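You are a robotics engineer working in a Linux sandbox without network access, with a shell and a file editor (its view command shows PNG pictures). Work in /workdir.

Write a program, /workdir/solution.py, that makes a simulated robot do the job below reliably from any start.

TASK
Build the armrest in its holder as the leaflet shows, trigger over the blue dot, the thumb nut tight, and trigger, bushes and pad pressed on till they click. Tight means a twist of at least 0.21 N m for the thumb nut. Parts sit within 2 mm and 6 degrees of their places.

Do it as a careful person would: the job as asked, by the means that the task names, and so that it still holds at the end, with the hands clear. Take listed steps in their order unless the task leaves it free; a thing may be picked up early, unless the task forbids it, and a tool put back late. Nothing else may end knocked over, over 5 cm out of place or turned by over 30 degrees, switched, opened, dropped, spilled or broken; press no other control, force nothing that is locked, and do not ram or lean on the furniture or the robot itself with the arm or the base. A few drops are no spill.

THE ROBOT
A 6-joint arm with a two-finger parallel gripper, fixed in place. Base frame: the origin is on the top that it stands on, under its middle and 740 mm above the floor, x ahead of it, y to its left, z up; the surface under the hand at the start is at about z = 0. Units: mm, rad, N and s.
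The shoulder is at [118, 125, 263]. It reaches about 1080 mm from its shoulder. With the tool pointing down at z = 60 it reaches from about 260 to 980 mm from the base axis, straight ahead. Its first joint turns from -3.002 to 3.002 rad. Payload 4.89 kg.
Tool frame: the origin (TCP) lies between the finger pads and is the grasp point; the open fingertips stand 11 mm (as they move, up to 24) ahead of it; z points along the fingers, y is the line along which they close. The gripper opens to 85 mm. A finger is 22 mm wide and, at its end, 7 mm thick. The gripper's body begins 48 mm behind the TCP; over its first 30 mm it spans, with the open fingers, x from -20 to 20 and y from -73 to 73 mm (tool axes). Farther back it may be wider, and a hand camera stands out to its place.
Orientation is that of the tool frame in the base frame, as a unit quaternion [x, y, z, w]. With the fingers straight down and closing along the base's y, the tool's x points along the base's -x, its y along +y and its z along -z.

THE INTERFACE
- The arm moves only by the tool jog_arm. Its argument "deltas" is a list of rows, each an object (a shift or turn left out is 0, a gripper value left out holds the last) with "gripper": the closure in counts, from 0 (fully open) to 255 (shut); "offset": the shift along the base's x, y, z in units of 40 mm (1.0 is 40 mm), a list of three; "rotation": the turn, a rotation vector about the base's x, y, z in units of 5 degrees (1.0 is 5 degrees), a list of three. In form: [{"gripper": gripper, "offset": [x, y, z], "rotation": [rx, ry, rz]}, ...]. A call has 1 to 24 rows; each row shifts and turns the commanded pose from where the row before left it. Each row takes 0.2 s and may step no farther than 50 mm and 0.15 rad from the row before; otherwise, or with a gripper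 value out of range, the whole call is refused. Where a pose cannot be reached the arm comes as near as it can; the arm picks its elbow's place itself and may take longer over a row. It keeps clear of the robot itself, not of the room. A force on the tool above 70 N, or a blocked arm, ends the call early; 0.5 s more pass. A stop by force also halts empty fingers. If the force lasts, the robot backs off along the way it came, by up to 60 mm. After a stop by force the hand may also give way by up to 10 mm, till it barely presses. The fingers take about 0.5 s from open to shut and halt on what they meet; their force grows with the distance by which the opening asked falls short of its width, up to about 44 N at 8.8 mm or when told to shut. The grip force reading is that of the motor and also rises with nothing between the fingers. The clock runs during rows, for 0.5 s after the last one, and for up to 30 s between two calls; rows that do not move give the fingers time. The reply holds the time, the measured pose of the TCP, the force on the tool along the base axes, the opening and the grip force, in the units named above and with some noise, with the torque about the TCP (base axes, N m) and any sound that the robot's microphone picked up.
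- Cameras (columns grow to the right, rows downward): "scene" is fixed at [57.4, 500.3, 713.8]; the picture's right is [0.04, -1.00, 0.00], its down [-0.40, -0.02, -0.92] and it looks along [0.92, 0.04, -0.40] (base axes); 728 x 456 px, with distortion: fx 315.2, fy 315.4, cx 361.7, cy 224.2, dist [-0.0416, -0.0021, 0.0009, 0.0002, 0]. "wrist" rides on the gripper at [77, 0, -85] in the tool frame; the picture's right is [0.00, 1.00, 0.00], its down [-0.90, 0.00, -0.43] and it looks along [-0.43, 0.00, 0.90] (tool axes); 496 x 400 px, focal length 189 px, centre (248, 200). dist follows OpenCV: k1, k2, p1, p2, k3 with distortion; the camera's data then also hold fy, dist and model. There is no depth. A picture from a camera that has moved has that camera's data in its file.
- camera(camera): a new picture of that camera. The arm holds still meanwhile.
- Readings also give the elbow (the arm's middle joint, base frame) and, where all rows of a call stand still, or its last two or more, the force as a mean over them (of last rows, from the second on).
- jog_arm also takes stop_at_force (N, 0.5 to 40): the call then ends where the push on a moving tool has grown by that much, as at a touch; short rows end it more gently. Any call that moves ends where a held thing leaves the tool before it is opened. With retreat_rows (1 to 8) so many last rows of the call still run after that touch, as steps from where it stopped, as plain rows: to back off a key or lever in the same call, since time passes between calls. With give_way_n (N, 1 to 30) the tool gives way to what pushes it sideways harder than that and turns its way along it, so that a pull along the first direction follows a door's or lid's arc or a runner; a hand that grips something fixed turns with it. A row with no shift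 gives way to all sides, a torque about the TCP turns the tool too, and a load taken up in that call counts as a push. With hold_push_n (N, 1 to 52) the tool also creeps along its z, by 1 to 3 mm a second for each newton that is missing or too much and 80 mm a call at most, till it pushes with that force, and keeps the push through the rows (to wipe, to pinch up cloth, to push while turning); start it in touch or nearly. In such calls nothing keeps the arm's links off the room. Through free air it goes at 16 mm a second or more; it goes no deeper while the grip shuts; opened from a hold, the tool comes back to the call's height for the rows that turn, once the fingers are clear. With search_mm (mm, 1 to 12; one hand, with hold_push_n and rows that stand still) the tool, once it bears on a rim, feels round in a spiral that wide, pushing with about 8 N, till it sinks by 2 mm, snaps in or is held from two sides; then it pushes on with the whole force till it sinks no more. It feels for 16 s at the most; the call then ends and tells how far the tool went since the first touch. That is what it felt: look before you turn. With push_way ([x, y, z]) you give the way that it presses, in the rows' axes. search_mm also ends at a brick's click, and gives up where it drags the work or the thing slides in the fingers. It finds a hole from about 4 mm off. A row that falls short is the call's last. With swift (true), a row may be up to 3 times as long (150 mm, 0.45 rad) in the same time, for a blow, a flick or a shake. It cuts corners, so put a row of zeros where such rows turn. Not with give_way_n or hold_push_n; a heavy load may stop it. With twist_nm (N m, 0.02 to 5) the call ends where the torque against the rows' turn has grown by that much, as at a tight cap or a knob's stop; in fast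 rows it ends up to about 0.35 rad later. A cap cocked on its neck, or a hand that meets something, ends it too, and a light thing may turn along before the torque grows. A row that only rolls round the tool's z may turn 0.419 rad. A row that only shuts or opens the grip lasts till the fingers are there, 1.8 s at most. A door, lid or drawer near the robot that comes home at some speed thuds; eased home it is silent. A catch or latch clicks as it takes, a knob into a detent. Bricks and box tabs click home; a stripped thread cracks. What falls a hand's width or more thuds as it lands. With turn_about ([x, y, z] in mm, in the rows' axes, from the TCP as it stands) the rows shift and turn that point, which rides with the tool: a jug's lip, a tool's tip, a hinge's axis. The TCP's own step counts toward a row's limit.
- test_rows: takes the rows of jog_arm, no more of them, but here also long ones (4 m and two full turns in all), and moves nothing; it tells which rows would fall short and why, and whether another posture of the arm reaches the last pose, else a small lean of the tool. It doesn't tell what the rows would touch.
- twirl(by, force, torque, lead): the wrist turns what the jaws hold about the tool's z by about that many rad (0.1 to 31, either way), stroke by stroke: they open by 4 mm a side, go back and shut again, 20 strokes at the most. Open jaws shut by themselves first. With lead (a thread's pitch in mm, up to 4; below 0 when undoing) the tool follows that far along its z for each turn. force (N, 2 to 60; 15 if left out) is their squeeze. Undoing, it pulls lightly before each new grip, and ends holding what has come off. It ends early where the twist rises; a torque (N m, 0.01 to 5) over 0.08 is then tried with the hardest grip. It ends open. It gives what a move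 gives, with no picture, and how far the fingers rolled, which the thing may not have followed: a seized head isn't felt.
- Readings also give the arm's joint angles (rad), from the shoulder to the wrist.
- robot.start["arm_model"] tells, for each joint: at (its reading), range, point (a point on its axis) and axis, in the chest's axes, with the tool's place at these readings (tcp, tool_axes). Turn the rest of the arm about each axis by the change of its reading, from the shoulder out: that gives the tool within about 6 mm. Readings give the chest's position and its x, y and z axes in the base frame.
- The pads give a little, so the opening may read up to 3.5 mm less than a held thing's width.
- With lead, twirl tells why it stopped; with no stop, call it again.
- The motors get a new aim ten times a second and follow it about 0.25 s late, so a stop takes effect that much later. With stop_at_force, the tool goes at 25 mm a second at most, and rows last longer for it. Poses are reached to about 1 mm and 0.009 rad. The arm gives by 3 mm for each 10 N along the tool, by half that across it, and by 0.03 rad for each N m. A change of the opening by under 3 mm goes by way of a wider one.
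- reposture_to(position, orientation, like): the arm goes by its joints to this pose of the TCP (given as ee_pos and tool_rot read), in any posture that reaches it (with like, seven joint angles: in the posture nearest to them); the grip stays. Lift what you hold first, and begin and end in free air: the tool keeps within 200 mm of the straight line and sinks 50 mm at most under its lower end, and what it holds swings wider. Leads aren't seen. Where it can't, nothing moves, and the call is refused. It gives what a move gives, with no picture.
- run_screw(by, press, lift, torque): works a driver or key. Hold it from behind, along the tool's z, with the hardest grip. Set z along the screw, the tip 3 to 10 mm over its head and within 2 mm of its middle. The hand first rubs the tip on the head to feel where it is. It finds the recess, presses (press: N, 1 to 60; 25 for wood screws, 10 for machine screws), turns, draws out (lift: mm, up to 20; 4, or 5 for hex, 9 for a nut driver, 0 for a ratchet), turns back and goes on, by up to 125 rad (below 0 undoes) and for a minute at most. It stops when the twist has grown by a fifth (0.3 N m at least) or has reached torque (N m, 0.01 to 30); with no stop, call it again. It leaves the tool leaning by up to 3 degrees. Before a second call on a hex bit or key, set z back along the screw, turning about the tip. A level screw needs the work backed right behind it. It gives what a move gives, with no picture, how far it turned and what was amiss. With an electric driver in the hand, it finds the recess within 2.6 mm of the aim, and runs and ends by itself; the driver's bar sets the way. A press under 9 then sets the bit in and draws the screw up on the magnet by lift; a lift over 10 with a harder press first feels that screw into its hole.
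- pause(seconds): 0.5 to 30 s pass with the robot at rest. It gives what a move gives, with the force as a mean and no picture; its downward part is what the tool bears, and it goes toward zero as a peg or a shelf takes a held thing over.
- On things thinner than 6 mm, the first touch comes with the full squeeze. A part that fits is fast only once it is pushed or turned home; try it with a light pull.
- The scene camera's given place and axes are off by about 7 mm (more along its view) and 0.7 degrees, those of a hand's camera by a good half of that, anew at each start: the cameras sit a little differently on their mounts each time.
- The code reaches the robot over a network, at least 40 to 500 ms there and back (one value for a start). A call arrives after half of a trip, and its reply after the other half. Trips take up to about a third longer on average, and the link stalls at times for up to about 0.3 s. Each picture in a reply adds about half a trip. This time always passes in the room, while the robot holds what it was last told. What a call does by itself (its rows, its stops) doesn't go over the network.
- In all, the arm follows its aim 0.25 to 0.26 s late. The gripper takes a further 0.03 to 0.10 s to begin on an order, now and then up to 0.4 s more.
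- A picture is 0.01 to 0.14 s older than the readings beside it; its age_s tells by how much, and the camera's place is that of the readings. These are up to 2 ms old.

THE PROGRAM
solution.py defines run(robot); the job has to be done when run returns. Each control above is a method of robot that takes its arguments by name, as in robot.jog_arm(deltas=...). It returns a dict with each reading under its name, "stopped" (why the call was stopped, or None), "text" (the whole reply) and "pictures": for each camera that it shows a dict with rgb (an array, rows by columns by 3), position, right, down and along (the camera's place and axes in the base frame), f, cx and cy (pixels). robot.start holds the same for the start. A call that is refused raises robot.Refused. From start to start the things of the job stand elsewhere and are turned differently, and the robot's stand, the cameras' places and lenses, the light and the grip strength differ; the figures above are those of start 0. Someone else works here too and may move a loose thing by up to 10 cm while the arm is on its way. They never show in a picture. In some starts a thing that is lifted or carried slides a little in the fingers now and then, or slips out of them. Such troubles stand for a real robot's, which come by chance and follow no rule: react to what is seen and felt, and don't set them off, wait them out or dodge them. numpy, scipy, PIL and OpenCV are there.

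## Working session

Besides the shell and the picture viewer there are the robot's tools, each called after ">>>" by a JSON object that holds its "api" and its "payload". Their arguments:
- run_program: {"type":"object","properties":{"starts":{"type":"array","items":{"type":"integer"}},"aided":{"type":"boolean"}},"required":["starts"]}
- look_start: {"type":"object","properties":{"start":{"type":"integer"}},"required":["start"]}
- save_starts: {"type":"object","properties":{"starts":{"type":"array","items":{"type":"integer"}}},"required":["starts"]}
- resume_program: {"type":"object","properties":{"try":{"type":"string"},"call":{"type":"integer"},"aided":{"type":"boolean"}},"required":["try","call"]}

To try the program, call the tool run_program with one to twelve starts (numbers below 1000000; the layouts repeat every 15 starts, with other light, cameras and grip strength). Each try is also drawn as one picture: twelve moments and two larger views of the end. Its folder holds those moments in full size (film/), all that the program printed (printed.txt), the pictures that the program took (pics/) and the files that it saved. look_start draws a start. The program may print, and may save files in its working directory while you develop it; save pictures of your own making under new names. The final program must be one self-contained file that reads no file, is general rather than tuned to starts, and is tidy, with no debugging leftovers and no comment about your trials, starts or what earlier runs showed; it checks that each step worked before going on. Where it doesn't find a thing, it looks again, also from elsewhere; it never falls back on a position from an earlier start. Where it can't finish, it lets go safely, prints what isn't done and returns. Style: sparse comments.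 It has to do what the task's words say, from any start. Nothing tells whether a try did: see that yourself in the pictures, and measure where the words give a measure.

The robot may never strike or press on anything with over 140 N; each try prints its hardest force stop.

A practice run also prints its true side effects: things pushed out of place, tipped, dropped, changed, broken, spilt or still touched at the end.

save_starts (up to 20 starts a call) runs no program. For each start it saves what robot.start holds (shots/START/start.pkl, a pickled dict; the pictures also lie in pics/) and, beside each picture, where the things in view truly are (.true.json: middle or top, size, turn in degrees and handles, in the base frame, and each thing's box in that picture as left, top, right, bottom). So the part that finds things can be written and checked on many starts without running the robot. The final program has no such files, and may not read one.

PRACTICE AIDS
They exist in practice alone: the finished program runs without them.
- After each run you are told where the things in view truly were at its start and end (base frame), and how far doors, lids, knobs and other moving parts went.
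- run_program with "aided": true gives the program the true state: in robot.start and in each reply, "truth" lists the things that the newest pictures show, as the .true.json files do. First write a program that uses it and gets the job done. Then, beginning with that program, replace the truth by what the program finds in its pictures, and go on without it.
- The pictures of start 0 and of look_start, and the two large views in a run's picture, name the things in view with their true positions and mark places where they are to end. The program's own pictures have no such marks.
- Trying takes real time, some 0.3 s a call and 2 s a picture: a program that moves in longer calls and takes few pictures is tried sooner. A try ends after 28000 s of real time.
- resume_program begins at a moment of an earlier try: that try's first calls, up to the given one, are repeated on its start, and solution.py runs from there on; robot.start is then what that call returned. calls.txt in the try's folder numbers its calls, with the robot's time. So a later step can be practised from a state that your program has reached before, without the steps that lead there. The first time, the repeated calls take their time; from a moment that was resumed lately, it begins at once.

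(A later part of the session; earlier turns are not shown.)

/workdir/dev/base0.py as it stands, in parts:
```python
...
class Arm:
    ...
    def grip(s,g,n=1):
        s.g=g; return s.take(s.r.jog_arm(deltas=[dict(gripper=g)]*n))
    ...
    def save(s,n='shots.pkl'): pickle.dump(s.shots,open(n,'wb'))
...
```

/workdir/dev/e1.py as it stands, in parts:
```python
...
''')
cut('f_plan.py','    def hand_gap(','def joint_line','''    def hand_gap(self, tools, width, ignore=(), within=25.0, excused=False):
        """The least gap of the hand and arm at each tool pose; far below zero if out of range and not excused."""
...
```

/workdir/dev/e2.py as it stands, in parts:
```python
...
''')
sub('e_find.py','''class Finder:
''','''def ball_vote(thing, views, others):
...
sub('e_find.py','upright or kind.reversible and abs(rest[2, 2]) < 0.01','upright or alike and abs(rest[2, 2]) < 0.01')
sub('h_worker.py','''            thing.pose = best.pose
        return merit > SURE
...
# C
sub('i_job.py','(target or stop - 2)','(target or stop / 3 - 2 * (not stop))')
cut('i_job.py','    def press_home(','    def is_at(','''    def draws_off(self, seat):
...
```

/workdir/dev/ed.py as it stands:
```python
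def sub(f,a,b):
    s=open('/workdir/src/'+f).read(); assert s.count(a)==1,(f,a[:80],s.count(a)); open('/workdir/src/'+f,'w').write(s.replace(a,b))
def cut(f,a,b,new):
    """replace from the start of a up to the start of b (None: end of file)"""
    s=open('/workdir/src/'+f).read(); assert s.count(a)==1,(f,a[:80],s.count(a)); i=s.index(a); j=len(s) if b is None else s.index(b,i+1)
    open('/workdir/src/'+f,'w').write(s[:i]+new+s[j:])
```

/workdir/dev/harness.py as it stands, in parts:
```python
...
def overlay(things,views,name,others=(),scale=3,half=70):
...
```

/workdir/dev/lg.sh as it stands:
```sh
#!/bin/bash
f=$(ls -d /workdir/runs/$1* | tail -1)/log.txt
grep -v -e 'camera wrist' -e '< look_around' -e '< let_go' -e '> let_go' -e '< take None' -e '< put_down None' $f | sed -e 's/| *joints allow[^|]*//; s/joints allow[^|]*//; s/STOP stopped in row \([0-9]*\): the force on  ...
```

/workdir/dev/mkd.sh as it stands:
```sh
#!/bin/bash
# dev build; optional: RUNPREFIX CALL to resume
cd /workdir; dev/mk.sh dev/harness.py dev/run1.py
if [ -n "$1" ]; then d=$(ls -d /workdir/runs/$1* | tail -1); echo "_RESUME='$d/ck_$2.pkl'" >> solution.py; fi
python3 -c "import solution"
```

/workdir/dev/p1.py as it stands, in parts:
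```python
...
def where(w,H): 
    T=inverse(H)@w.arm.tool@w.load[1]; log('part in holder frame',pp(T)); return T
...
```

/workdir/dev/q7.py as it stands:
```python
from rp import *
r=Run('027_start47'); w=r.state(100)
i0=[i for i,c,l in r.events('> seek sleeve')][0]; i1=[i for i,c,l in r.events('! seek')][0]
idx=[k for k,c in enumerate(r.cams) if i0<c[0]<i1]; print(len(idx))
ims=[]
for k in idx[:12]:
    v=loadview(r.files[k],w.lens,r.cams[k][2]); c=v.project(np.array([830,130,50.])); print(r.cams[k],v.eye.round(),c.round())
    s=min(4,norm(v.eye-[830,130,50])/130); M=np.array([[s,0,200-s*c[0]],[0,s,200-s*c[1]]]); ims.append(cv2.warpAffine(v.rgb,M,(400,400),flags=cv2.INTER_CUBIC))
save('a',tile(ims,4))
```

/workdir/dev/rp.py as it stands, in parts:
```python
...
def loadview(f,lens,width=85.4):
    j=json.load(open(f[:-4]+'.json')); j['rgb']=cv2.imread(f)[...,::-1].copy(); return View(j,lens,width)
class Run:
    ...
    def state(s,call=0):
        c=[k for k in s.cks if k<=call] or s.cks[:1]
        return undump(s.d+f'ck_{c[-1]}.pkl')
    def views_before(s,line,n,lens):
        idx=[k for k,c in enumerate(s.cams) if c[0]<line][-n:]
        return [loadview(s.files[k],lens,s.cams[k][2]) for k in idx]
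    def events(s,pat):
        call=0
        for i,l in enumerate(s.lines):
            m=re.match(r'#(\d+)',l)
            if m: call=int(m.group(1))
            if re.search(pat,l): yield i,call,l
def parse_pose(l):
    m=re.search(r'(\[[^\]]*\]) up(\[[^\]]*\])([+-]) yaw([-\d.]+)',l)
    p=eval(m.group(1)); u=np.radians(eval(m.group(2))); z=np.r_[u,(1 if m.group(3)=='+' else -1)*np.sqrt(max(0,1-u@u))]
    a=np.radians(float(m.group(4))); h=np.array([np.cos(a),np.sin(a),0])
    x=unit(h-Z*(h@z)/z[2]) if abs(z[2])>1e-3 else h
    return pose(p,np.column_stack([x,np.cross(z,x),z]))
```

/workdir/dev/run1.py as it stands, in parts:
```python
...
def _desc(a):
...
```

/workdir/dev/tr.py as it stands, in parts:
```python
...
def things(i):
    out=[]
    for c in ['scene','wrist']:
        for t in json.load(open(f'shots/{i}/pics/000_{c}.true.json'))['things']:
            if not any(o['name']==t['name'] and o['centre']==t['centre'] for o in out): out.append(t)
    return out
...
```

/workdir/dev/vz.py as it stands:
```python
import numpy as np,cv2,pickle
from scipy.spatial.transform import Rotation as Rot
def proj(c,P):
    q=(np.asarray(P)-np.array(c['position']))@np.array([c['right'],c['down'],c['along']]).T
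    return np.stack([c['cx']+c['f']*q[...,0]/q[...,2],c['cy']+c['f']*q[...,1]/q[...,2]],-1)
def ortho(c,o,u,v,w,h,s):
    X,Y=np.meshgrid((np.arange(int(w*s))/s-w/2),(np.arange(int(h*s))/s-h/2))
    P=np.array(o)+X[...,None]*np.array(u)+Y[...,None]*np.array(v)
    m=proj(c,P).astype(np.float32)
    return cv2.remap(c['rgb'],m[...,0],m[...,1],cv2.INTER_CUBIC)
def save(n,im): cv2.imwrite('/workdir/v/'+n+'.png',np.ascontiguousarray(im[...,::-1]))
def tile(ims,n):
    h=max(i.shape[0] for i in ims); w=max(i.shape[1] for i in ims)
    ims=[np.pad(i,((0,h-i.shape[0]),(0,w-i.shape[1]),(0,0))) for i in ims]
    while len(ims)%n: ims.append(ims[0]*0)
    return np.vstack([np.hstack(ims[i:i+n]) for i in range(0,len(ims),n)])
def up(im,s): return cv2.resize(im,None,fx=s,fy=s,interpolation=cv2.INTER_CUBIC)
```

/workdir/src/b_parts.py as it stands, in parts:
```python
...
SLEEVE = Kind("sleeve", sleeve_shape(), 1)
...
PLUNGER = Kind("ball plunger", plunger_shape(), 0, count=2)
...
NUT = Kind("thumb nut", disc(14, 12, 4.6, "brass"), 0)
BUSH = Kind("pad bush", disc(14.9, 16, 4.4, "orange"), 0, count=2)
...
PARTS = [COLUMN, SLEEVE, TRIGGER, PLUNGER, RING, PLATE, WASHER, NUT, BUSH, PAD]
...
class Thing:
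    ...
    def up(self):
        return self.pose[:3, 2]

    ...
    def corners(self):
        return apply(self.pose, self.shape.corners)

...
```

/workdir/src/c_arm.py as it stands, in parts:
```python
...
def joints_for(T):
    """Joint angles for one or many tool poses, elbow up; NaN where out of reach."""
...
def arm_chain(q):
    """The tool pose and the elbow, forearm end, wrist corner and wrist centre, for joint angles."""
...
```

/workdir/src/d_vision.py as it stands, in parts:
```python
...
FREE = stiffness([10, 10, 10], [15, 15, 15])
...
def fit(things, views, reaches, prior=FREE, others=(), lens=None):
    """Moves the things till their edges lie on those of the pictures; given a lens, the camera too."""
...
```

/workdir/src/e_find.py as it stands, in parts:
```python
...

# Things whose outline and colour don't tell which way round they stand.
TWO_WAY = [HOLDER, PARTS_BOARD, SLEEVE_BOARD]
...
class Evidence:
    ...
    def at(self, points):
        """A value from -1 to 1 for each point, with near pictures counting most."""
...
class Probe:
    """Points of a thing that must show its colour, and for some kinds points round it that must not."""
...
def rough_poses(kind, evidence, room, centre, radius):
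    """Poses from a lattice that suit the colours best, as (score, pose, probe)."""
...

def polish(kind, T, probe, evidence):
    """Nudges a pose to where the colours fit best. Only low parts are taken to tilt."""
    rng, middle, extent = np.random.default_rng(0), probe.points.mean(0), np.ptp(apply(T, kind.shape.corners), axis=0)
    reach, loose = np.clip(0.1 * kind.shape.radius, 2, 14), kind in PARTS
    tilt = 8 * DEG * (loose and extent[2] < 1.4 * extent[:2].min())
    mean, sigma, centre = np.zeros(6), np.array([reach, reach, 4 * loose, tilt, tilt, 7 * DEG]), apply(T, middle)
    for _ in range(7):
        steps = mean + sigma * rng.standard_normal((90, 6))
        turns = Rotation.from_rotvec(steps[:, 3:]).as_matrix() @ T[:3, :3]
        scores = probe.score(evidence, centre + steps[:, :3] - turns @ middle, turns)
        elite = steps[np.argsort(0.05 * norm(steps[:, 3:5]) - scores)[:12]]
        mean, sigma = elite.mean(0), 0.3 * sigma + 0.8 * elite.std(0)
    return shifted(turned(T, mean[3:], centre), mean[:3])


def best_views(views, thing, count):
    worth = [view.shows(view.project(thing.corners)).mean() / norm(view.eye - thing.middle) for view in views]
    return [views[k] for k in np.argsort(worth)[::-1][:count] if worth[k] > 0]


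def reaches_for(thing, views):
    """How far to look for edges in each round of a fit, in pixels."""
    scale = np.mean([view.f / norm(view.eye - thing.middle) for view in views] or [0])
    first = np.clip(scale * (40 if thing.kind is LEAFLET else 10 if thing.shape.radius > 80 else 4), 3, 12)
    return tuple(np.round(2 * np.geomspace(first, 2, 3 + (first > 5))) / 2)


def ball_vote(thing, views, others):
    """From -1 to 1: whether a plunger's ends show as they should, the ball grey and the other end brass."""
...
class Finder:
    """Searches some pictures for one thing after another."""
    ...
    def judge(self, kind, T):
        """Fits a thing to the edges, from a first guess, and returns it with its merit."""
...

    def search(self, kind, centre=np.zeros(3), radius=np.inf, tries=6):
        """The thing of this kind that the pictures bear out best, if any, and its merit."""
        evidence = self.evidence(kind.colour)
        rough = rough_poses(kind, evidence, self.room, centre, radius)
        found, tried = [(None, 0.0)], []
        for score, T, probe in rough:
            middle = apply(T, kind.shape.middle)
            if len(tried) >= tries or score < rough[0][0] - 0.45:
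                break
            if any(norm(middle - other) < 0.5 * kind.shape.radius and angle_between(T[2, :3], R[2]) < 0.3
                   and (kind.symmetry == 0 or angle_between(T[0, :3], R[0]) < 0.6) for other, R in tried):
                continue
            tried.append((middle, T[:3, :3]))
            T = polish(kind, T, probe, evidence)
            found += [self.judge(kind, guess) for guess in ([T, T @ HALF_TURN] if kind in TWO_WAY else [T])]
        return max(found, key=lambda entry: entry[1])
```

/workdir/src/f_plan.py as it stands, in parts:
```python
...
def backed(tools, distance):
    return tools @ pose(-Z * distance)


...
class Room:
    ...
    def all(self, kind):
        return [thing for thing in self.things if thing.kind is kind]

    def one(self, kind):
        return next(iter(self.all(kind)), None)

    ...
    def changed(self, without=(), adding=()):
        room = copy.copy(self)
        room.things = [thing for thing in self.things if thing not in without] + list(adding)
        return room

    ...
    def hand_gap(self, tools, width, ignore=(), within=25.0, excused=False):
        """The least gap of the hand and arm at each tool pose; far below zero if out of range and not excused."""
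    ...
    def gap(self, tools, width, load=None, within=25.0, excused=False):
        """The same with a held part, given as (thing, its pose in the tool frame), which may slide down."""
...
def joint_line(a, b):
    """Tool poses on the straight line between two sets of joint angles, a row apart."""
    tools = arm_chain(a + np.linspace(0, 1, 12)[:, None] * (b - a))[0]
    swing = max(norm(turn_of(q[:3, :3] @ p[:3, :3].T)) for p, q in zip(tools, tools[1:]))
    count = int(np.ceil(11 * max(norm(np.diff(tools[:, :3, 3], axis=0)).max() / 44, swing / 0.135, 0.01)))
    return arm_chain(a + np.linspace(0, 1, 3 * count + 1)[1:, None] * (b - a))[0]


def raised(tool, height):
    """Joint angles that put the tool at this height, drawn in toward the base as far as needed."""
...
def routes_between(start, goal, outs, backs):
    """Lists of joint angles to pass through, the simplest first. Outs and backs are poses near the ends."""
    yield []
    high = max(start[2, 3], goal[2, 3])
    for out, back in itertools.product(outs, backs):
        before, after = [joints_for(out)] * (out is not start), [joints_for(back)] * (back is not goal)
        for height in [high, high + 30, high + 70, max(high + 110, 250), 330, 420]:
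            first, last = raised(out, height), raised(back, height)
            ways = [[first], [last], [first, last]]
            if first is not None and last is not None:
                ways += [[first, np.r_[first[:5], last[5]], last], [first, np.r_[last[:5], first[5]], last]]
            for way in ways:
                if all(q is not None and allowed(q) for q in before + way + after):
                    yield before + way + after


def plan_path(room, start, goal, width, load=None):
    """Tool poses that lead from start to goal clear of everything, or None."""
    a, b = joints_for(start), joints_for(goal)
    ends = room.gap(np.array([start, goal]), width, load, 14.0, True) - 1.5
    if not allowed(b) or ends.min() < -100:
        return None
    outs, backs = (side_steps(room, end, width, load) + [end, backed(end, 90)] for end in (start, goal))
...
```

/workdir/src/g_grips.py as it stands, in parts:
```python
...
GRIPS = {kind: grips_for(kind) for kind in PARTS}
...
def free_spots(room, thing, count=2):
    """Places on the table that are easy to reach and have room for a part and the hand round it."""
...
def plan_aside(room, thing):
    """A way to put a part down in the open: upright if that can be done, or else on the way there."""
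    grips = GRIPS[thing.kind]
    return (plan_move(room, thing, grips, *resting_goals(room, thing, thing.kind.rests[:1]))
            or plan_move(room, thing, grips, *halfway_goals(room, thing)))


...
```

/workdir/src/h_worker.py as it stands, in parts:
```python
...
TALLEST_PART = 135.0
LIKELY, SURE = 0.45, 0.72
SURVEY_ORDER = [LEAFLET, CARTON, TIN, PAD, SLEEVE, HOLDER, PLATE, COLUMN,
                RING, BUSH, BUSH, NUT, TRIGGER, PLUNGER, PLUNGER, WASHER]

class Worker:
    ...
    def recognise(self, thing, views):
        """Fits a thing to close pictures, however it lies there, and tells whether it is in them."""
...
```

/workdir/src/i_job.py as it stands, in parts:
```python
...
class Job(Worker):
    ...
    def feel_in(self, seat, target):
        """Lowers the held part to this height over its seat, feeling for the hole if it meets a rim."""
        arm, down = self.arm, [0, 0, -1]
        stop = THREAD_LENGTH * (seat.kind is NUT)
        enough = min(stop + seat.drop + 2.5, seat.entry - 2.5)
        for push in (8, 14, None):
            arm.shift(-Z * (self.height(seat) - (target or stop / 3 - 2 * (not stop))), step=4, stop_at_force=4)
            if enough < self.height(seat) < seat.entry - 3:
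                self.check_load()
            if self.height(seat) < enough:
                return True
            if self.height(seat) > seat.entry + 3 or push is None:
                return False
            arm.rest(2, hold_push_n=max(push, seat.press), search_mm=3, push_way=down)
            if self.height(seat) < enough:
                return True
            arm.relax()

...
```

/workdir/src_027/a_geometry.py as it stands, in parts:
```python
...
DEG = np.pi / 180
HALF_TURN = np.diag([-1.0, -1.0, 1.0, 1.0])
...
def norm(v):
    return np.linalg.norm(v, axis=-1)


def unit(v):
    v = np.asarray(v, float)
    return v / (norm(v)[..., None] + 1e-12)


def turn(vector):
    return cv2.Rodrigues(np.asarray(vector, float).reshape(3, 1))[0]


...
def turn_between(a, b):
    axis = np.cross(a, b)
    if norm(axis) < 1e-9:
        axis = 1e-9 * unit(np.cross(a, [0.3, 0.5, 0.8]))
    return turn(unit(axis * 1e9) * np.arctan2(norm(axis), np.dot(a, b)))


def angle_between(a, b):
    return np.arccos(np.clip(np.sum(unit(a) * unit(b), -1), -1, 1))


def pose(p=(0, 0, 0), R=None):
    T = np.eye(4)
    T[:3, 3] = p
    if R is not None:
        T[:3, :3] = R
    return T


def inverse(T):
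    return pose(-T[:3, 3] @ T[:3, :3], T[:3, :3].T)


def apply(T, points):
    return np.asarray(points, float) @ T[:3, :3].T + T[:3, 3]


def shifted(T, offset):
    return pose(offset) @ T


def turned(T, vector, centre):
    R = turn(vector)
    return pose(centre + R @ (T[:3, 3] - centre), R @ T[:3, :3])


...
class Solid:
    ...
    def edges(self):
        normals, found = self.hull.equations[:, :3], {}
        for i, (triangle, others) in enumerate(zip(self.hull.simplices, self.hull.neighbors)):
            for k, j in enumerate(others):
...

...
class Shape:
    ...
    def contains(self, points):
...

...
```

```bash
cd /workdir/dev && python3 - <<'EOF'
from ed import *
sub('i_job.py','(target or stop / 3 - 2 * (not stop))','(target or 0.7 * stop - 2)')
EOF
cd .. && dev/mkd.sh && cd dev && python3 -c "
from rp import *
for k in (PLUNGER,NUT,BUSH): print(k.name,[round(r[2,2],2) for r in k.rests],len(GRIPS[k]))
" && python3 q6.py plunger nut bush
```

```text
ball plunger [np.float64(1.0), np.float64(0.0), np.float64(-1.0)] 208
thumb nut [np.float64(1.0), np.float64(0.0), np.float64(-1.0)] 216
pad bush [np.float64(1.0), np.float64(0.0), np.float64(-1.0)] 216
ball plunger 0.00 [c10 w12 x0 60/30 up1.00]0s | [c14 w12 x0 0/0 up0.00][c9 w12 x0 60/30 up1.00]1s | [c14 w12 x0 0/0 up0.00][c9 w12 x0 60/30 up1.00]1s
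ball plunger -1.00 [c21 w12 x0 45/45 up0.00 NOPATH][c9 w12 x0 60/30 up1.00]3s | [c21 w12 x0 45/45 up0.00 NOPATH][c9 w12 x0 60/30 up1.00]4s | [c21 w12 x0 60/30 up0.00][c9 w12 x0 60/30 up1.00]2s
thumb nut 0.00 [c11 w28 x0 0/0 up0.00][c6 w28 x0 45/45 up1.00]2s | [c7 w28 x0 45/45 up1.00]0s | [c11 w28 x0 0/0 up0.00][c6 w28 x0 45/45 up1.00]2s
thumb nut -1.00 [c17 w28 x0 45/45 up0.00][c6 w28 x0 45/45 up1.00]1s | [c17 w28 x0 45/45 up0.00][c6 w28 x0 45/45 up1.00]1s | [c17 w28 x0 45/45 up0.00][c6 w28 x0 45/45 up1.00]2s
pad bush 0.00 [c6 w30 x0 30/60 up1.00]0s | [c7 w30 x0 30/60 up1.00]0s | [c10 w30 x0 0/0 up0.00][c5 w30 x0 45/45 up1.00]2s
pad bush -1.00 [c15 w30 x0 45/45 up0.00][c5 w30 x0 45/45 up1.00]2s | [c15 w30 x0 45/45 up0.00][c5 w30 x0 45/45 up1.00]2s | [c15 w30 x0 45/45 up0.00][c6 w30 x0 45/45 up1.00]4s
105.444 MB
```

```bash
cd /workdir/dev && cat > q10.py <<'EOF'
# re-judge plunger looks
from rp import *
for pre in ['027_start40','027_start45','026_start30','027_start44']:
    r=Run(pre); out=[]
    for i,c,l in list(r.events(r'< recognise True <ball plunger'))[:14]:
        w=r.state(c); T=parse_pose(l)
        vs=r.views_before(i,2,w.lens)
        t=min(w.room.all(PLUNGER),key=lambda t:norm(t.middle-T[:3,3]))
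        if abs(T[2,2])<0.2:
            m=re.search(r'up(\[[^\]]*\])',l); u=unit(np.r_[np.radians(eval(m.group(1))),0]); T=pose(T[:3,3],turn_between(Z,u))
        t.pose=T; v0=ball_vote(t,vs,w.room.things)
        ok=w.recognise(t,vs)
        out.append(f'{c}: v{v0:.1f} {ok} dot{t.up@T[:3,2]:.2f} up{t.up[2]:.2f} z{t.corners[:,2].min():.1f} v{ball_vote(t,vs,w.room.things):.1f}')
    print(pre,' | '.join(out),flush=True)
EOF
python3 q10.py
```

```text
Traceback (most recent call last):
  File "/workdir/dev/q10.py", line 12, in <module>
    ok=w.recognise(t,vs)
  File "/workdir/solution.py", line 2478, in g
    x=after(r,*a) if after else ''
      ~~~~~^^^^^^
  File "/workdir/solution.py", line 2485, in _a_recog
    overlay([t],views,f'o{_n(w)}_recog',w.room.things); return _desc(t)+f' support {edge_support(t,views,w.room.things):.2f}'
                          ~~^^^
  File "/workdir/solution.py", line 2483, in _n
    def _n(w): return '%03d'%w.arm.robot.n
                             ^^^^^^^^^^^^^
AttributeError: 'NoneType' object has no attribute 'n'
```

```bash
cd /workdir/dev && sed -i 's/ok=w.recognise(t,vs)/ok=Worker.recognise(w,t,vs)/' q10.py && python3 q10.py
```

```text
027_start40 53: v0.9 True dot1.00 up1.00 z8.0 v0.9 | 58: v1.0 True dot1.00 up1.00 z8.0 v1.0 | 82: v-0.2 True dot-1.00 up-0.07 z-0.3 v1.0 | 246: v1.0 True dot1.00 up1.00 z-0.0 v1.0 | 281: v-0.4 True dot-1.00 up-0.00 z0.0 v0.8 | 303: v1.0 True dot1.00 up-0.00 z0.0 v1.0 | 325: v1.0 True dot1.00 up0.00 z0.0 v1.0 | 348: v1.0 True dot1.00 up1.00 z0.0 v1.0 | 373: v1.0 True dot1.00 up-0.00 z0.0 v1.0 | 377: v1.0 True dot1.00 up-0.03 z0.2 v1.0 | 399: v1.0 True dot1.00 up0.00 z-0.0 v1.0 | 421: v-1.0 True dot-1.00 up-0.00 z-0.0 v1.0 | 443: v-1.0 True dot-1.00 up0.00 z-0.0 v1.0 | 465: v-1.0 True dot-1.00 up-1.00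 z0.5 v1.0
027_start45 50: v-1.0 True dot0.00 up0.00 z-0.0 v0.2 | 246: v1.0 True dot0.99 up0.14 z0.6 v1.0 | 269: v1.0 True dot1.00 up1.00 z12.0 v1.0 | 300: v1.0 True dot1.00 up0.00 z0.0 v1.0 | 322: v1.0 True dot1.00 up1.00 z0.0 v1.0
026_start30 291: v1.0 True dot0.99 up0.13 z0.9 v1.0 | 295: v0.9 True dot1.00 up0.15 z0.4 v0.9 | 299: v0.9 True dot1.00 up0.23 z0.2 v0.9 | 303: v0.9 True dot1.00 up0.21 z0.3 v0.9 | 307: v0.9 True dot1.00 up0.22 z0.3 v0.9 | 311: v0.9 True dot1.00 up0.21 z0.2 v0.9 | 315: v0.9 True dot1.00 up0.20 z0.7 v0.9 | 319: v0.9 True dot1.00 up0.22 z0.1 v0.9 | 323: v0.9 True dot1.00 up0.23 z0.1 v0.9 | 327: v0.9 True dot1.00 up0.23 z0.5 v0.9 | 331: v0.9 True dot0.98 up0.18 z1.0 v0.9 | 335: v0.9 True dot1.00 up0.21 z0.2 v0.9
027_start44 44: v1.0 True dot1.00 up1.00 z0.0 v1.0 | 48: v1.0 True dot1.00 up1.00 z0.0 v1.0 | 490: v1.0 True dot1.00 up1.00 z0.3 v1.0 | 495: v1.0 True dot1.00 up1.00 z0.0 v1.0 | 528: v1.0 True dot1.00 up1.00 z0.0 v1.0 | 552: v1.0 True dot1.00 up1.00 z0.0 v1.0 | 557: v1.0 True dot1.00 up1.00 z0.0 v1.0
```

```bash
cd /workdir/dev && cat > q11.py <<'EOF'
from rp import *
w=Run('026_start32').state(); room=w.room
rng=np.random.default_rng(0); kind=PLUNGER; t=room.one(kind)
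np.set_printoptions(precision=2,suppress=True,linewidth=200)
for trial in range(8):
    spot=free_spots(room,t,3)[trial%3]; t.pose=shifted(pose(R=turn(Z*rng.uniform(0,6.3)))@kind.rests[2],spot)
    p=plan_aside(room,t); a,b=shifted(p.start@p.grip.pose,25*Z),shifted(p.goal@p.grip.pose,25*Z); load=(t,inverse(p.grip.pose))
    path=plan_path(room,a,b,p.grip.width,load)
    print(path is not None, joints_for(a),joints_for(b),room.gap(np.array([a,b]),12,load), a[:3,3], b[:3,3])
EOF
python3 q11.py
```

```text
True [0.38 0.97 1.15 1.34 1.54 0.04] [0.72 0.78 1.95 2.88 2.34 1.36] [13. 16.] [549.45 349.31  52.33] [519.61 356.08  50.16]
True [ 0.4   0.81  2.41  3.85  1.06 -0.59] [ 0.72  0.78  1.95  2.88  2.34 -1.79] [13. 16.] [407.47 419.03  52.33] [519.61 356.08  50.16]
True [ 0.48  0.69  2.49  3.42  0.81 -1.23] [ 0.81  0.78  2.14  3.3   2.27 -2.13] [13. 16.] [267.9  448.14  52.33] [456.34 380.43  50.16]
True [0.59 0.8  1.52 1.61 1.23 0.37] [0.8  0.77 1.93 2.78 2.35 1.46] [13. 16.] [370.27 465.42  52.33] [489.61 386.08  50.16]
False [0.45 0.96 1.18 1.36 1.53 0.04] [1.01 0.8  2.16 3.45 2.21 0.84] [13. 16.] [519.08 380.28  52.33] [365.21 464.    50.16]
True [0.63 0.79 1.71 1.56 1.02 0.37] [1.   0.64 2.06 2.82 2.08 1.32] [13.  11.6] [254.   463.48  47.55] [340.84 468.79  53.83]
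True [ 0.45  0.77  2.42  3.69  0.93 -0.84] [ 0.76  0.8   2.09  3.3   2.26 -2.18] [13. 16.] [352.01 447.79  52.33] [486.34 380.43  50.16]
True [ 0.38  0.84  2.35  3.96  1.38 -0.2 ] [ 0.76  0.8   2.09  3.3   2.26 -2.18] [13. 16.] [491.02 364.09  52.33] [486.34 380.43  50.16]
```

```bash
cd /workdir/dev && cat >> q11.py <<'EOF'
    if path is None:
        outs,backs=([e,backed(e,90)] for e in (a,b))
        for n,route in enumerate(routes_between(a,b,outs,backs)):
            stops=[joints_for(a)]+route+[joints_for(b)]
            tools=np.concatenate([joint_line(p,q) for p,q in zip(stops,stops[1:]) if norm(p-q)>1e-4])
            g=room.gap(tools,12,load,16.0); k=g.argmin()
            if n<25 and trial==4: print('   ',len(route),len(tools),k,g[k].round(1),(g<-50).sum(),tools[k,:3,3],joints_for(tools[k]))
EOF
python3 q11.py | cut -c1-150
```

```text
True [0.38 0.97 1.15 1.34 1.54 0.04] [0.72 0.78 1.95 2.88 2.34 1.36] [13. 16.] [549.45 349.31  52.33] [519.61 356.08  50.16]
True [0.58 0.9  1.32 1.44 1.43 0.14] [0.72 0.78 1.95 2.88 2.34 1.36] [13. 16.] [429.21 439.96  52.33] [519.61 356.08  50.16]
True [0.71 0.73 1.66 1.67 1.25 0.34] [0.83 0.74 1.98 2.76 2.36 1.52] [13. 16.] [279.86 467.9   52.33] [459.61 386.08  50.16]
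True [0.59 0.8  1.52 1.61 1.23 0.37] [0.8  0.77 1.93 2.78 2.35 1.46] [13. 16.] [370.27 465.42  52.33] [489.61 386.08  50.16]
True [0.45 0.96 1.18 1.36 1.53 0.04] [0.8  0.77 1.93 2.78 2.35 1.46] [13. 16.] [519.08 380.28  52.33] [489.61 386.08  50.16]
True [0.74 0.7  1.73 1.71 1.22 0.37] [0.83 0.74 1.98 2.76 2.36 1.52] [13. 16.] [249.88 467.82  52.33] [459.61 386.08  50.16]
True [0.6  0.81 1.5  1.58 1.25 0.34] [0.8  0.77 1.93 2.78 2.35 1.46] [13. 16.] [370.17 466.28  52.33] [489.61 386.08  50.16]
False [0.45 0.96 1.18 1.36 1.53 0.04] [1.01 0.8  2.16 3.45 2.21 0.84] [13. 16.] [519.11 380.21  52.33] [365.21 464.    50.16]
```

```bash
cd /workdir/dev && cat > q12.py <<'EOF'
from rp import *
w=Run('026_start32').state(); room=w.room; t=room.one(PLUNGER); room=room.changed(without=[t])
np.set_printoptions(precision=2,suppress=True,linewidth=200)
a=arm_chain(np.array([0.45,0.96,1.18,1.36,1.53,0.04]))[0]; b=arm_chain(np.array([1.01,0.8,2.16,3.45,2.21,0.84]))[0]
print(b[:3,2], room.hand_gap(np.array([a,b]+[shifted(b,Z*z) for z in (10,20,40,80,120,200)]+[backed(b,d) for d in (20,50,90)]),12))
outs,backs=([e,backed(e,90)] for e in (a,b))
for n,route in enumerate(routes_between(a,b,outs,backs)):
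    stops=[joints_for(a)]+route+[joints_for(b)]
    tools=np.concatenate([joint_line(p,q) for p,q in zip(stops,stops[1:]) if norm(p-q)>1e-4])
    g=room.gap(tools,12,None,16.0); k=g.argmin()
    if n<30 and n%3==0: print('   ',len(route),len(tools),k,g[k].round(1),(g<-50).sum(),tools[k,:3,3],joints_for(tools[k]))
EOF
python3 q12.py | cut -c1-150
```

```text
[ 0.71  0.   -0.71] [25.  24.4 25.  25.  25.  25.  25.  25.  25.  25.  25. ]
    0 42 19 -62.4 17 [477.42 451.74 -34.76] [0.72 0.88 1.65 2.36 1.85 0.42]
    2 45 19 -59.7 14 [477.33 451.66 -32.09] [0.72 0.88 1.65 2.35 1.85 0.42]
    1 45 25 -51.3 5 [468.5  461.62 -23.41] [0.76 0.85 1.71 2.48 1.9  0.48]
    3 63 39 -27.3 0 [476.69 453.81   0.79] [0.72 0.82 1.66 2.32 1.86 0.84]
    1 48 14 -16.6 0 [490.42 434.53  12.22] [0.65 0.83 1.54 2.04 1.77 0.33]
    3 69 26 -12.1 0 [470.1  460.76  46.27] [0.75 0.72 1.71 2.34 1.9  0.04]
    2 72 37 -13.9 0 [470.59 463.59 190.96] [0.76 0.5  1.63 2.05 1.9  0.48]
    1 72 47 -43.3 0 [505.22 490.93  63.81] [0.75 0.77 1.54 2.2  1.89 0.46]
    3 99 59 -14.8 0 [472.91 463.39 282.32] [0.75 0.42 1.5  1.82 1.9  0.84]
    1 72 21 -13.0 0 [473.36 460.02 225.17] [0.74 0.47 1.57 1.92 1.89 0.46]
```

```bash
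cd /workdir/dev && python3 - <<'EOF'
from ed import *
sub('f_plan.py','''                    yield before + way + after

''','''                    yield before + way + after
    middle = (joints_for(start) + joints_for(goal)) / 2
    for height, veer in itertools.product((high + 60, 330), (0, -0.4, 0.4)):
        way = [raised(outs[0], height), np.array([middle[0] + veer, 0.1, 1.9, 2, np.pi / 2, middle[5]]),
               raised(backs[0], height)]
        if all(q is not None for q in way):
            yield [joints_for(outs[0])] * (outs[0] is not start) + way + [joints_for(backs[0])] * (backs[0] is not goal)

''')
EOF
cd .. && dev/mkd.sh && cd dev && cat >> q12.py <<'EOF'
print(arm_chain(np.array([0,0.1,1.9,2,np.pi/2,0]))[0], len(plan_path(room,a,b,12) or []))
EOF
python3 q12.py | tail -4
```

```text
[[ -1.     0.     0.   558.87]
 [  0.     1.     0.   134.  ]
 [  0.     0.    -1.   280.75]
 [  0.     0.     0.     1.  ]] 21
```

```bash
cd /workdir && dev/lg.sh 027_start47 170 | grep -v '^#' | sed -n '/slipped/,$p' | head -40; cd dev && python3 q7.py
```

```text
! put_down SETBACK the sleeve slipped out of the fingers
! set_aside SETBACK the sleeve slipped out of the fingers
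! clear_site SETBACK the sleeve slipped out of the fingers
! try_step SETBACK the sleeve slipped out of the fingers
> recover 
< recover None 
> try_step seat(column,0)
> seek sleeve
< recognise False <sleeve [890.94,48.55,35.3] up[-19.1,53.9]+ yaw-160.4> support 0.21 cpu1
! seek SETBACK the sleeve is not to be found
! try_step SETBACK the sleeve is not to be found
> recover 
< recover None 
> try_step seat(column,0)
> clear_site 
< plan_aside Plan(c0.5 w12 pt[0,0,8] tcp[0,0,28.6] lean0/0 open30.0/30.0 goal[538,348,0.2] yaw20.0) 
< plan_aside Plan(c0.0 w12 pt[0,0,8] tcp[0,0,28.6] lean0/0 open30.0/30.0 goal[538,348,0.2] yaw20.0) 
< plan_aside Plan(c0.0 w12 pt[0,0,8] tcp[0,0,28.6] lean1/0 open30.0/30.0 goal[538,348,0.2] yaw20.0) 
< plan_aside Plan(c0.0 w12 pt[0,0,8] tcp[0,0,28.6] lean1/0 open30.0/30.0 goal[538,348,0.2] yaw20.0) 
< plan_aside Plan(c0.0 w30 pt[0,0,8] tcp[0,0,27.3] lean0/0 open48.0/48.0 goal[418,438,0.3] yaw40.0) 
< plan_aside Plan(c0.0 w30 pt[0,0,8] tcp[0,0,27.3] lean0/0 open48.0/48.0 goal[538,348,0.3] yaw20.0) 
< plan_aside Plan(c2.5 w24 pt[0,0,1.25] tcp[0,0,22] lean0/0 open42.0/42.0 goal[538,348,2.8] yaw20.0) 
< plan_aside Plan(c2.5 w24 pt[0,0,1.25] tcp[0,0,22] lean0/0 open42.0/42.0 goal[538,348,2.8] yaw20.0) 
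< plan_aside Plan(c0.2 w44 pt[0,0,3.5] tcp[0,0,22.7] lean0/0 open62.0/62.0 goal[568,408,0.3] yaw0.0) 
< plan_aside Plan(c0.2 w44 pt[0,0,3.5] tcp[0,0,22.7] lean0/0 open62.0/62.0 goal[568,408,0.3] yaw0.0) 
< plan_aside None cpu3
< plan_aside None cpu2
> set_aside <arm pad [1077.14,293.66,8.98] up[-0.7,5]+ yaw139.0>
> study <arm pad [1077.14,293.66,8.98] up[-0.7,5]+ yaw139.0>
< recognise True <arm pad [1076.66,293.46,8.77] up[-0.4,5.5]+ yaw139.0> support 0.85 cpu1
< study [2] cpu1
< plan_aside None cpu3
> clear_way <arm pad [1076.66,293.46,8.77] up[-0.4,5.5]+ yaw139.0> [1076.6,294.9,23.2] function 0
< clear_way False 
> push <arm pad [1076.66,293.46,8.77] up[-0.4,5.5]+ yaw139.0> [[1036.74,362.34,44.75] up[34.7,21]- yaw-148.8,[934.07,300.22,48.75] up[34.7,21]- yaw-148.8]
< push True 
< set_aside True cpu4
< plan_aside Plan(c12.0 w56 pt[50,0,14] tcp[61.7,0,25.7] lean49/45 open74.0/74.0 goal[508,348,0.5] yaw0.0) 
< plan_aside Plan(c11.1 w56 pt[-75,0,14] tcp[-80.3,0,23.2] lean34/30 open74.0/74.0 goal[538,348,0.5] yaw0.0) 
< clear_site None cpu11
25
(184, 111, 85.3) [698. 239. 289.] [171. 176.]
(186, 113, 85.3) [925. 108. 287.] [305. 131.]
(188, 115, 85.3) [925. 370. 287.] [317. 172.]
(192, 118, 85.3) [918. 218. 268.] [306. 102.]
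(194, 120, 85.3) [1026.  219.  263.] [373. 275.]
(196, 122, 85.3) [918.  -2. 266.] [348. 228.]
(198, 124, 85.3) [808. 326. 266.] [ 417. -262.]
(200, 126, 85.3) [809. 111. 264.] [260. 125.]
(202, 128, 85.3) [586. 219. 267.] [202. 254.]
(205, 131, 85.3) [590. 219. 265.] [201. 254.]
(207, 133, 85.3) [367. 330. 267.] [-293.  -46.]
(209, 135, 85.3) [479. 436. 265.] [ 1892. -1484.]
```

View /workdir/v/a.png

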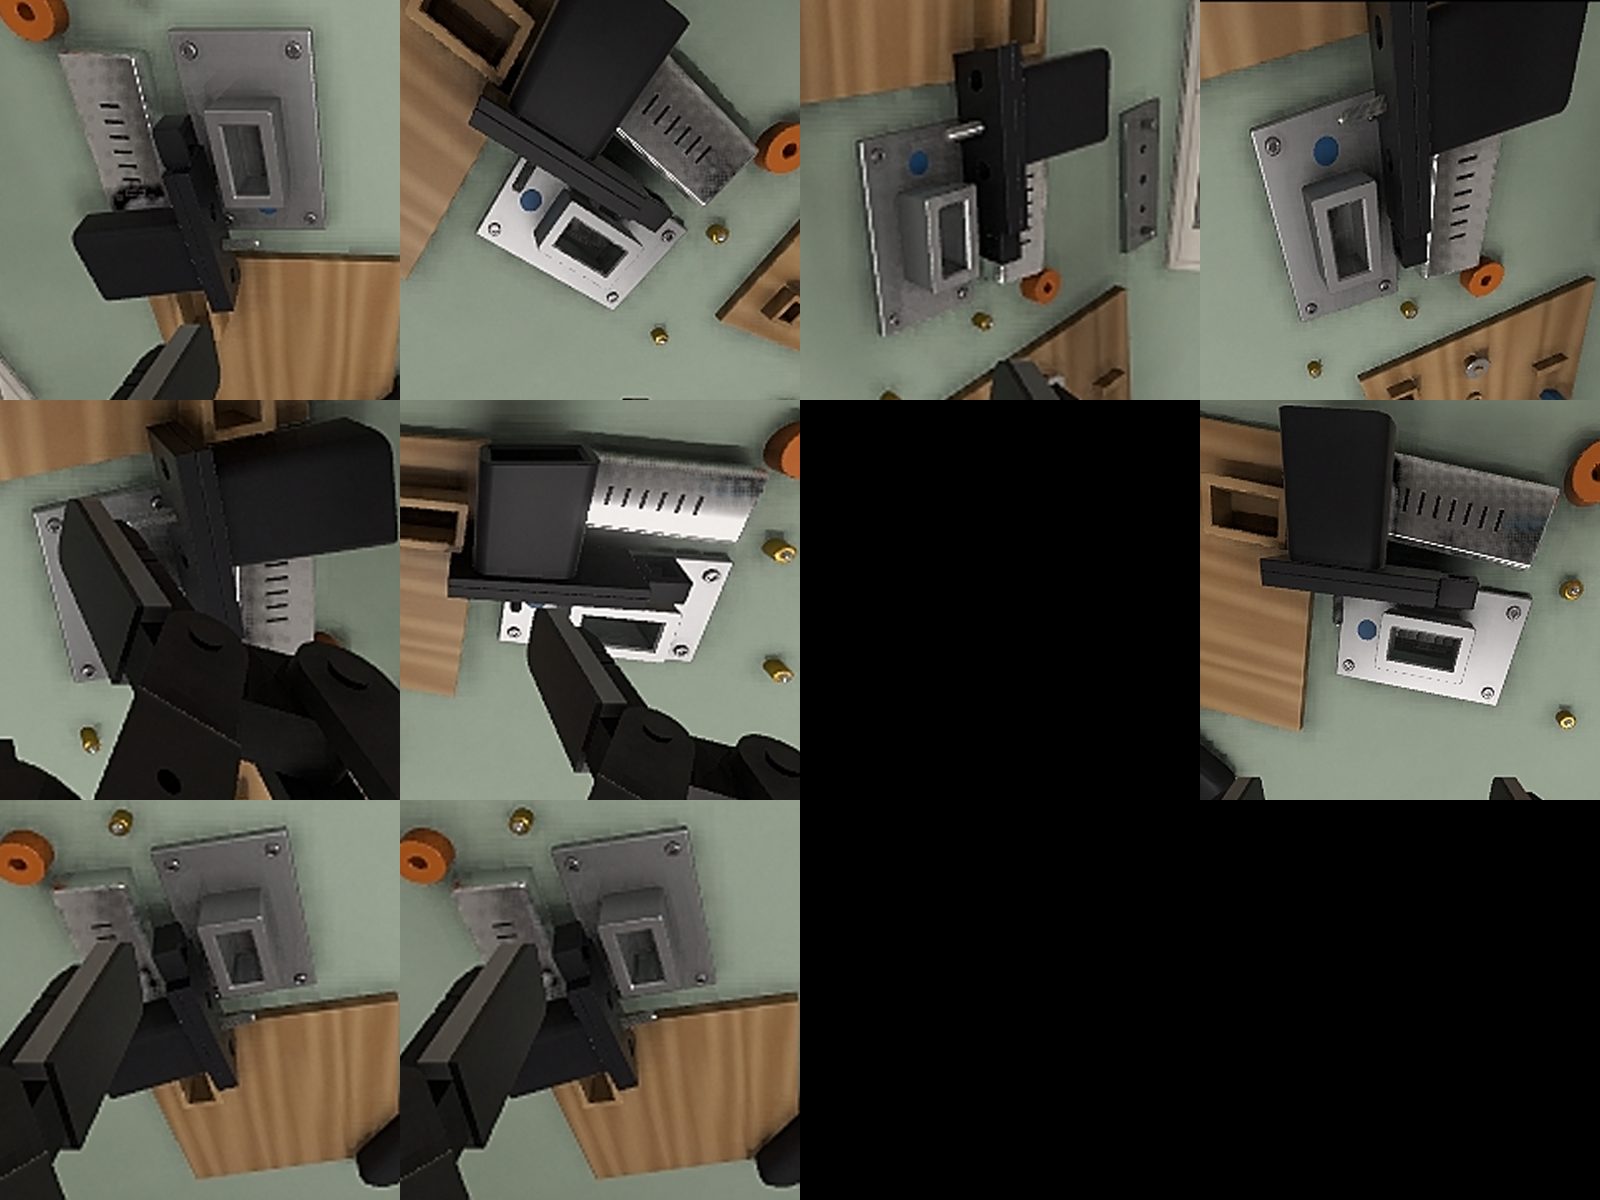

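```bash
cd /workdir/dev && python3 - <<'EOF'
from ed import *
sub('e_find.py','''def polish(kind, T, probe, evidence):
    """Nudges a pose to where the colours fit best. Only low parts are taken to tilt."""
''','''def slanted_poses(kind, evidence, near):
    """The same at any slant round one place, for a part that lies across other things."""
    shape, rng, size, margin = kind.shape, np.random.default_rng(0), 81, 25
    step, cells = shape.radius / 18, np.moveaxis(np.indices([size] * 3), 0, -1)
    grid = near + step * (cells - size // 2)
    values = np.where(grid[..., 2] > -step, evidence.at(grid), -1).astype(np.float32)
    points = rng.uniform(shape.low, shape.high, (3000, 3))
    points = points[shape.contains(points)][:90]
    core, strides, inner = points.mean(0), np.array([size * size, size, 1]), np.s_[margin:-margin:2]
    spots = cells[inner, inner, inner].reshape(-1, 3) @ strides
    spots = spots[np.argsort(-ndimage.gaussian_filter(values, 2.5).ravel()[spots])[:150]]
    found = []
    for R in Rotation.from_quat(rng.standard_normal((3000 if kind.symmetry else 300, 4))).as_matrix():
        offsets = np.round((points - core) @ R.T / step).clip(-margin, margin).astype(int) @ strides
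        scores = values.ravel()[spots[:, None] + offsets].mean(1)
        found.append((scores.max(), pose(grid.reshape(-1, 3)[spots[scores.argmax()]] - R @ core, R)))
    return [(score, T, Probe(kind, T)) for score, T in sorted(found, key=lambda entry: -entry[0])[:60]]


def polish(kind, T, probe, evidence, slanted):
    """Nudges a pose to where the colours fit best. Of parts that rest on a floor, only low ones are taken to tilt."""
''')
sub('e_find.py','tilt = 8 * DEG * (loose and extent[2] < 1.4 * extent[:2].min())','tilt = 8 * DEG * (slanted or loose and extent[2] < 1.4 * extent[:2].min())')
cut('e_find.py','    def search(',None,'''    def best_of(self, kind, rough, tries, slanted=False):
        found, tried = [(None, 0.0)], []
        for score, T, probe in rough:
            middle = apply(T, kind.shape.middle)
            if len(tried) >= tries or score < rough[0][0] - 0.45:
                break
            if any(norm(middle - other) < 0.5 * kind.shape.radius and angle_between(T[2, :3], R[2]) < 0.3
                   and (kind.symmetry == 0 or angle_between(T[0, :3], R[0]) < 0.6) for other, R in tried):
                continue
            tried.append((middle, T[:3, :3]))
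            T = polish(kind, T, probe, self.evidence(kind.colour), slanted)
            found += [self.judge(kind, guess) for guess in ([T, T @ HALF_TURN] if kind in TWO_WAY else [T])]
        return max(found, key=lambda entry: entry[1])

    def search(self, kind, centre=np.zeros(3), radius=np.inf, tries=6):
        """The thing of this kind that the pictures bear out best, if any, and its merit."""
        evidence = self.evidence(kind.colour)
        found = [self.best_of(kind, rough_poses(kind, evidence, self.room, centre, radius), tries)]
        thing, merit = found[0]
        if kind in PARTS and 0.2 < merit < SURE + 0.1:
            found.append(self.best_of(kind, slanted_poses(kind, evidence, thing.middle), tries + 2, True))
        return max(found, key=lambda entry: entry[1])
''')
sub('h_worker.py','LIKELY, SURE = 0.45, 0.72\n','')
sub('e_find.py','''# Things whose outline''','''LIKELY, SURE = 0.45, 0.72

# Things whose outline''')
EOF
cd .. && dev/mkd.sh && cd dev && cat > q13.py <<'EOF'
from rp import *
import time
r=Run('027_start47'); w=r.state(100)
i0=[i for i,c,l in r.events('> seek sleeve')][0]; i1=[i for i,c,l in r.events('! seek')][0]
idx=[k for k,c in enumerate(r.cams) if i0<c[0]<i1]
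V=[loadview(r.files[k],w.lens,r.cams[k][2]) for k in idx]
w.room.things.remove(w.room.one(SLEEVE))
ims=[]
for name,vs in [('first3',V[:3]),('next6',V[3:9]),('rest',V[9:23]),('last2',V[23:]),('two',V[:2])]:
    t0=time.time(); f=Finder(vs,w.room); t,m=f.search(SLEEVE) if len(vs)>2 else f.search(SLEEVE,np.array([880,80,40.]),140)
    print(name,S._desc(t),round(m,2),round(time.time()-t0,1),flush=True)
    S.overlay([t],best_views(vs,t,2),'/tmp/o',w.room.things); ims.append(cv2.imread('/tmp/o.png')[...,::-1])
save('a',tile(ims,2))
EOF
python3 q13.py
```

```text
first3 <sleeve [879.35, 42.04, 32.22] up[-4.1, 57.0]+ yaw-175.9> 0.59 2.5
next6 <sleeve [880.92, 44.62, 40.99] up[-2.5, 56.8]- yaw-176.2> 0.58 4.2
rest <sleeve [879.02, 44.43, 45.0] up[-2.3, 56.8]- yaw-177.9> 0.94 7.0
last2 <sleeve [889.49, 46.48, 8.82] up[-1.7, 46.7]+ yaw-108.5> 0.29 1.7
two <sleeve [892.01, 34.41, 7.71] up[-2.3, 57.1]+ yaw-177.7> 0.46 1.6
```

View /workdir/v/a.png

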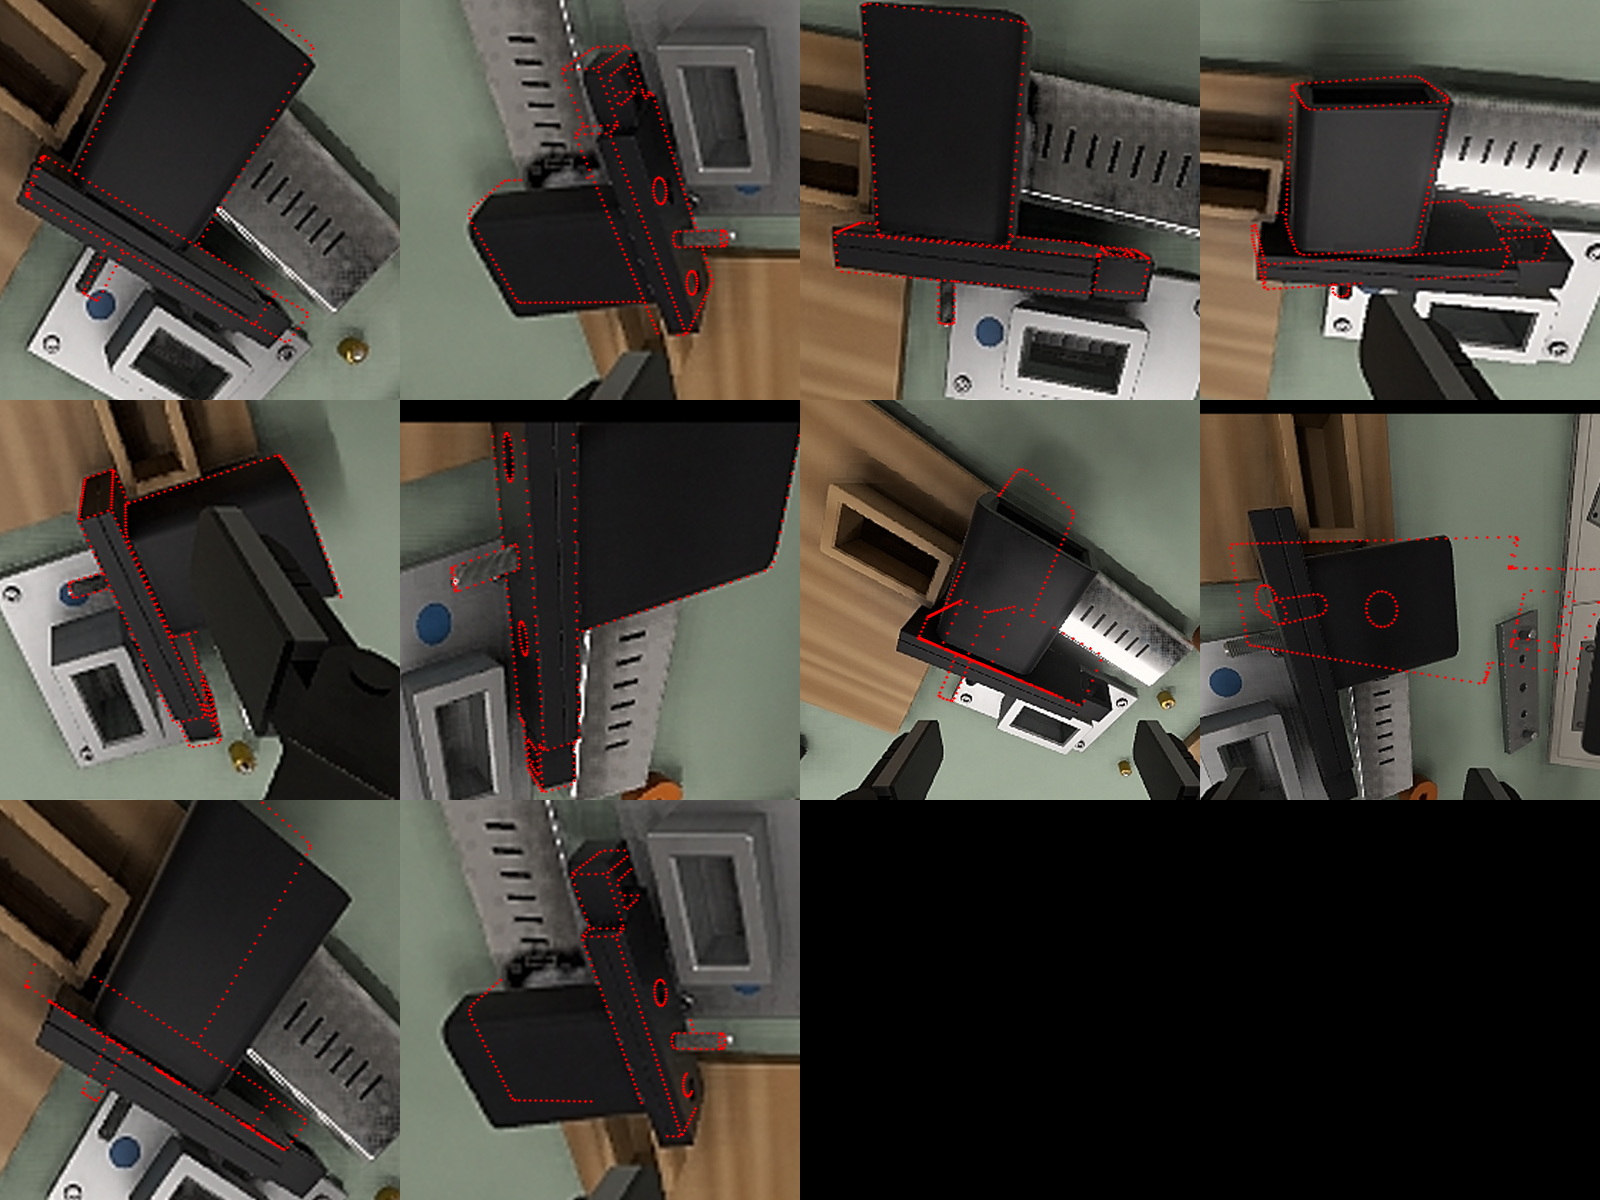

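```bash
cd /workdir/dev && python3 - <<'EOF'
from ed import *
sub('e_find.py','''            found.append(self.best_of(kind, slanted_poses(kind, evidence, thing.middle), tries + 2, True))
        return max(found, key=lambda entry: entry[1])
''','''            found.append(self.shaken(*self.best_of(kind, slanted_poses(kind, evidence, thing.middle), 10, True)))
        return max(found, key=lambda entry: entry[1])

    def shaken(self, thing, merit):
        """Fits again from random places near the best one so far, since a fit may catch on the wrong edges."""
        rng = np.random.default_rng(0)
        for _ in range(16):
            if not 0.35 < merit < SURE + 0.15:
                break
            shift, rotation = rng.normal(0, [[0.04 * thing.shape.radius], [6 * DEG]], (2, 3))
            trial = Thing(thing.kind, shifted(turned(thing.pose, rotation, thing.middle), shift))
            near = best_views(self.views, trial, 4)
            fit([trial], near, [1.5 * reaches_for(trial, near)[0]] * 2, FREE, self.known)
            thing, merit = max((thing, merit), self.judge(thing.kind, trial.pose), key=lambda entry: entry[1])
        return thing, merit
''')
EOF
cd .. && dev/mkd.sh && cd dev && python3 q13.py
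```

```text
first3 <sleeve [879.63, 44.07, 44.54] up[-2.6, 56.8]- yaw-177.5> 1.04 3.7
next6 <sleeve [879.55, 44.11, 44.69] up[-2.5, 56.8]- yaw-177.5> 0.96 6.1
rest <sleeve [879.02, 44.43, 45.0] up[-2.3, 56.8]- yaw-177.9> 0.94 8.9
last2 <sleeve [879.44, 44.49, 44.14] up[-2.5, 56.9]- yaw-177.6> 0.88 2.3
two <sleeve [887.23, 40.64, 16.61] up[-3.6, 57.0]+ yaw-176.4> 0.54 3.0
```

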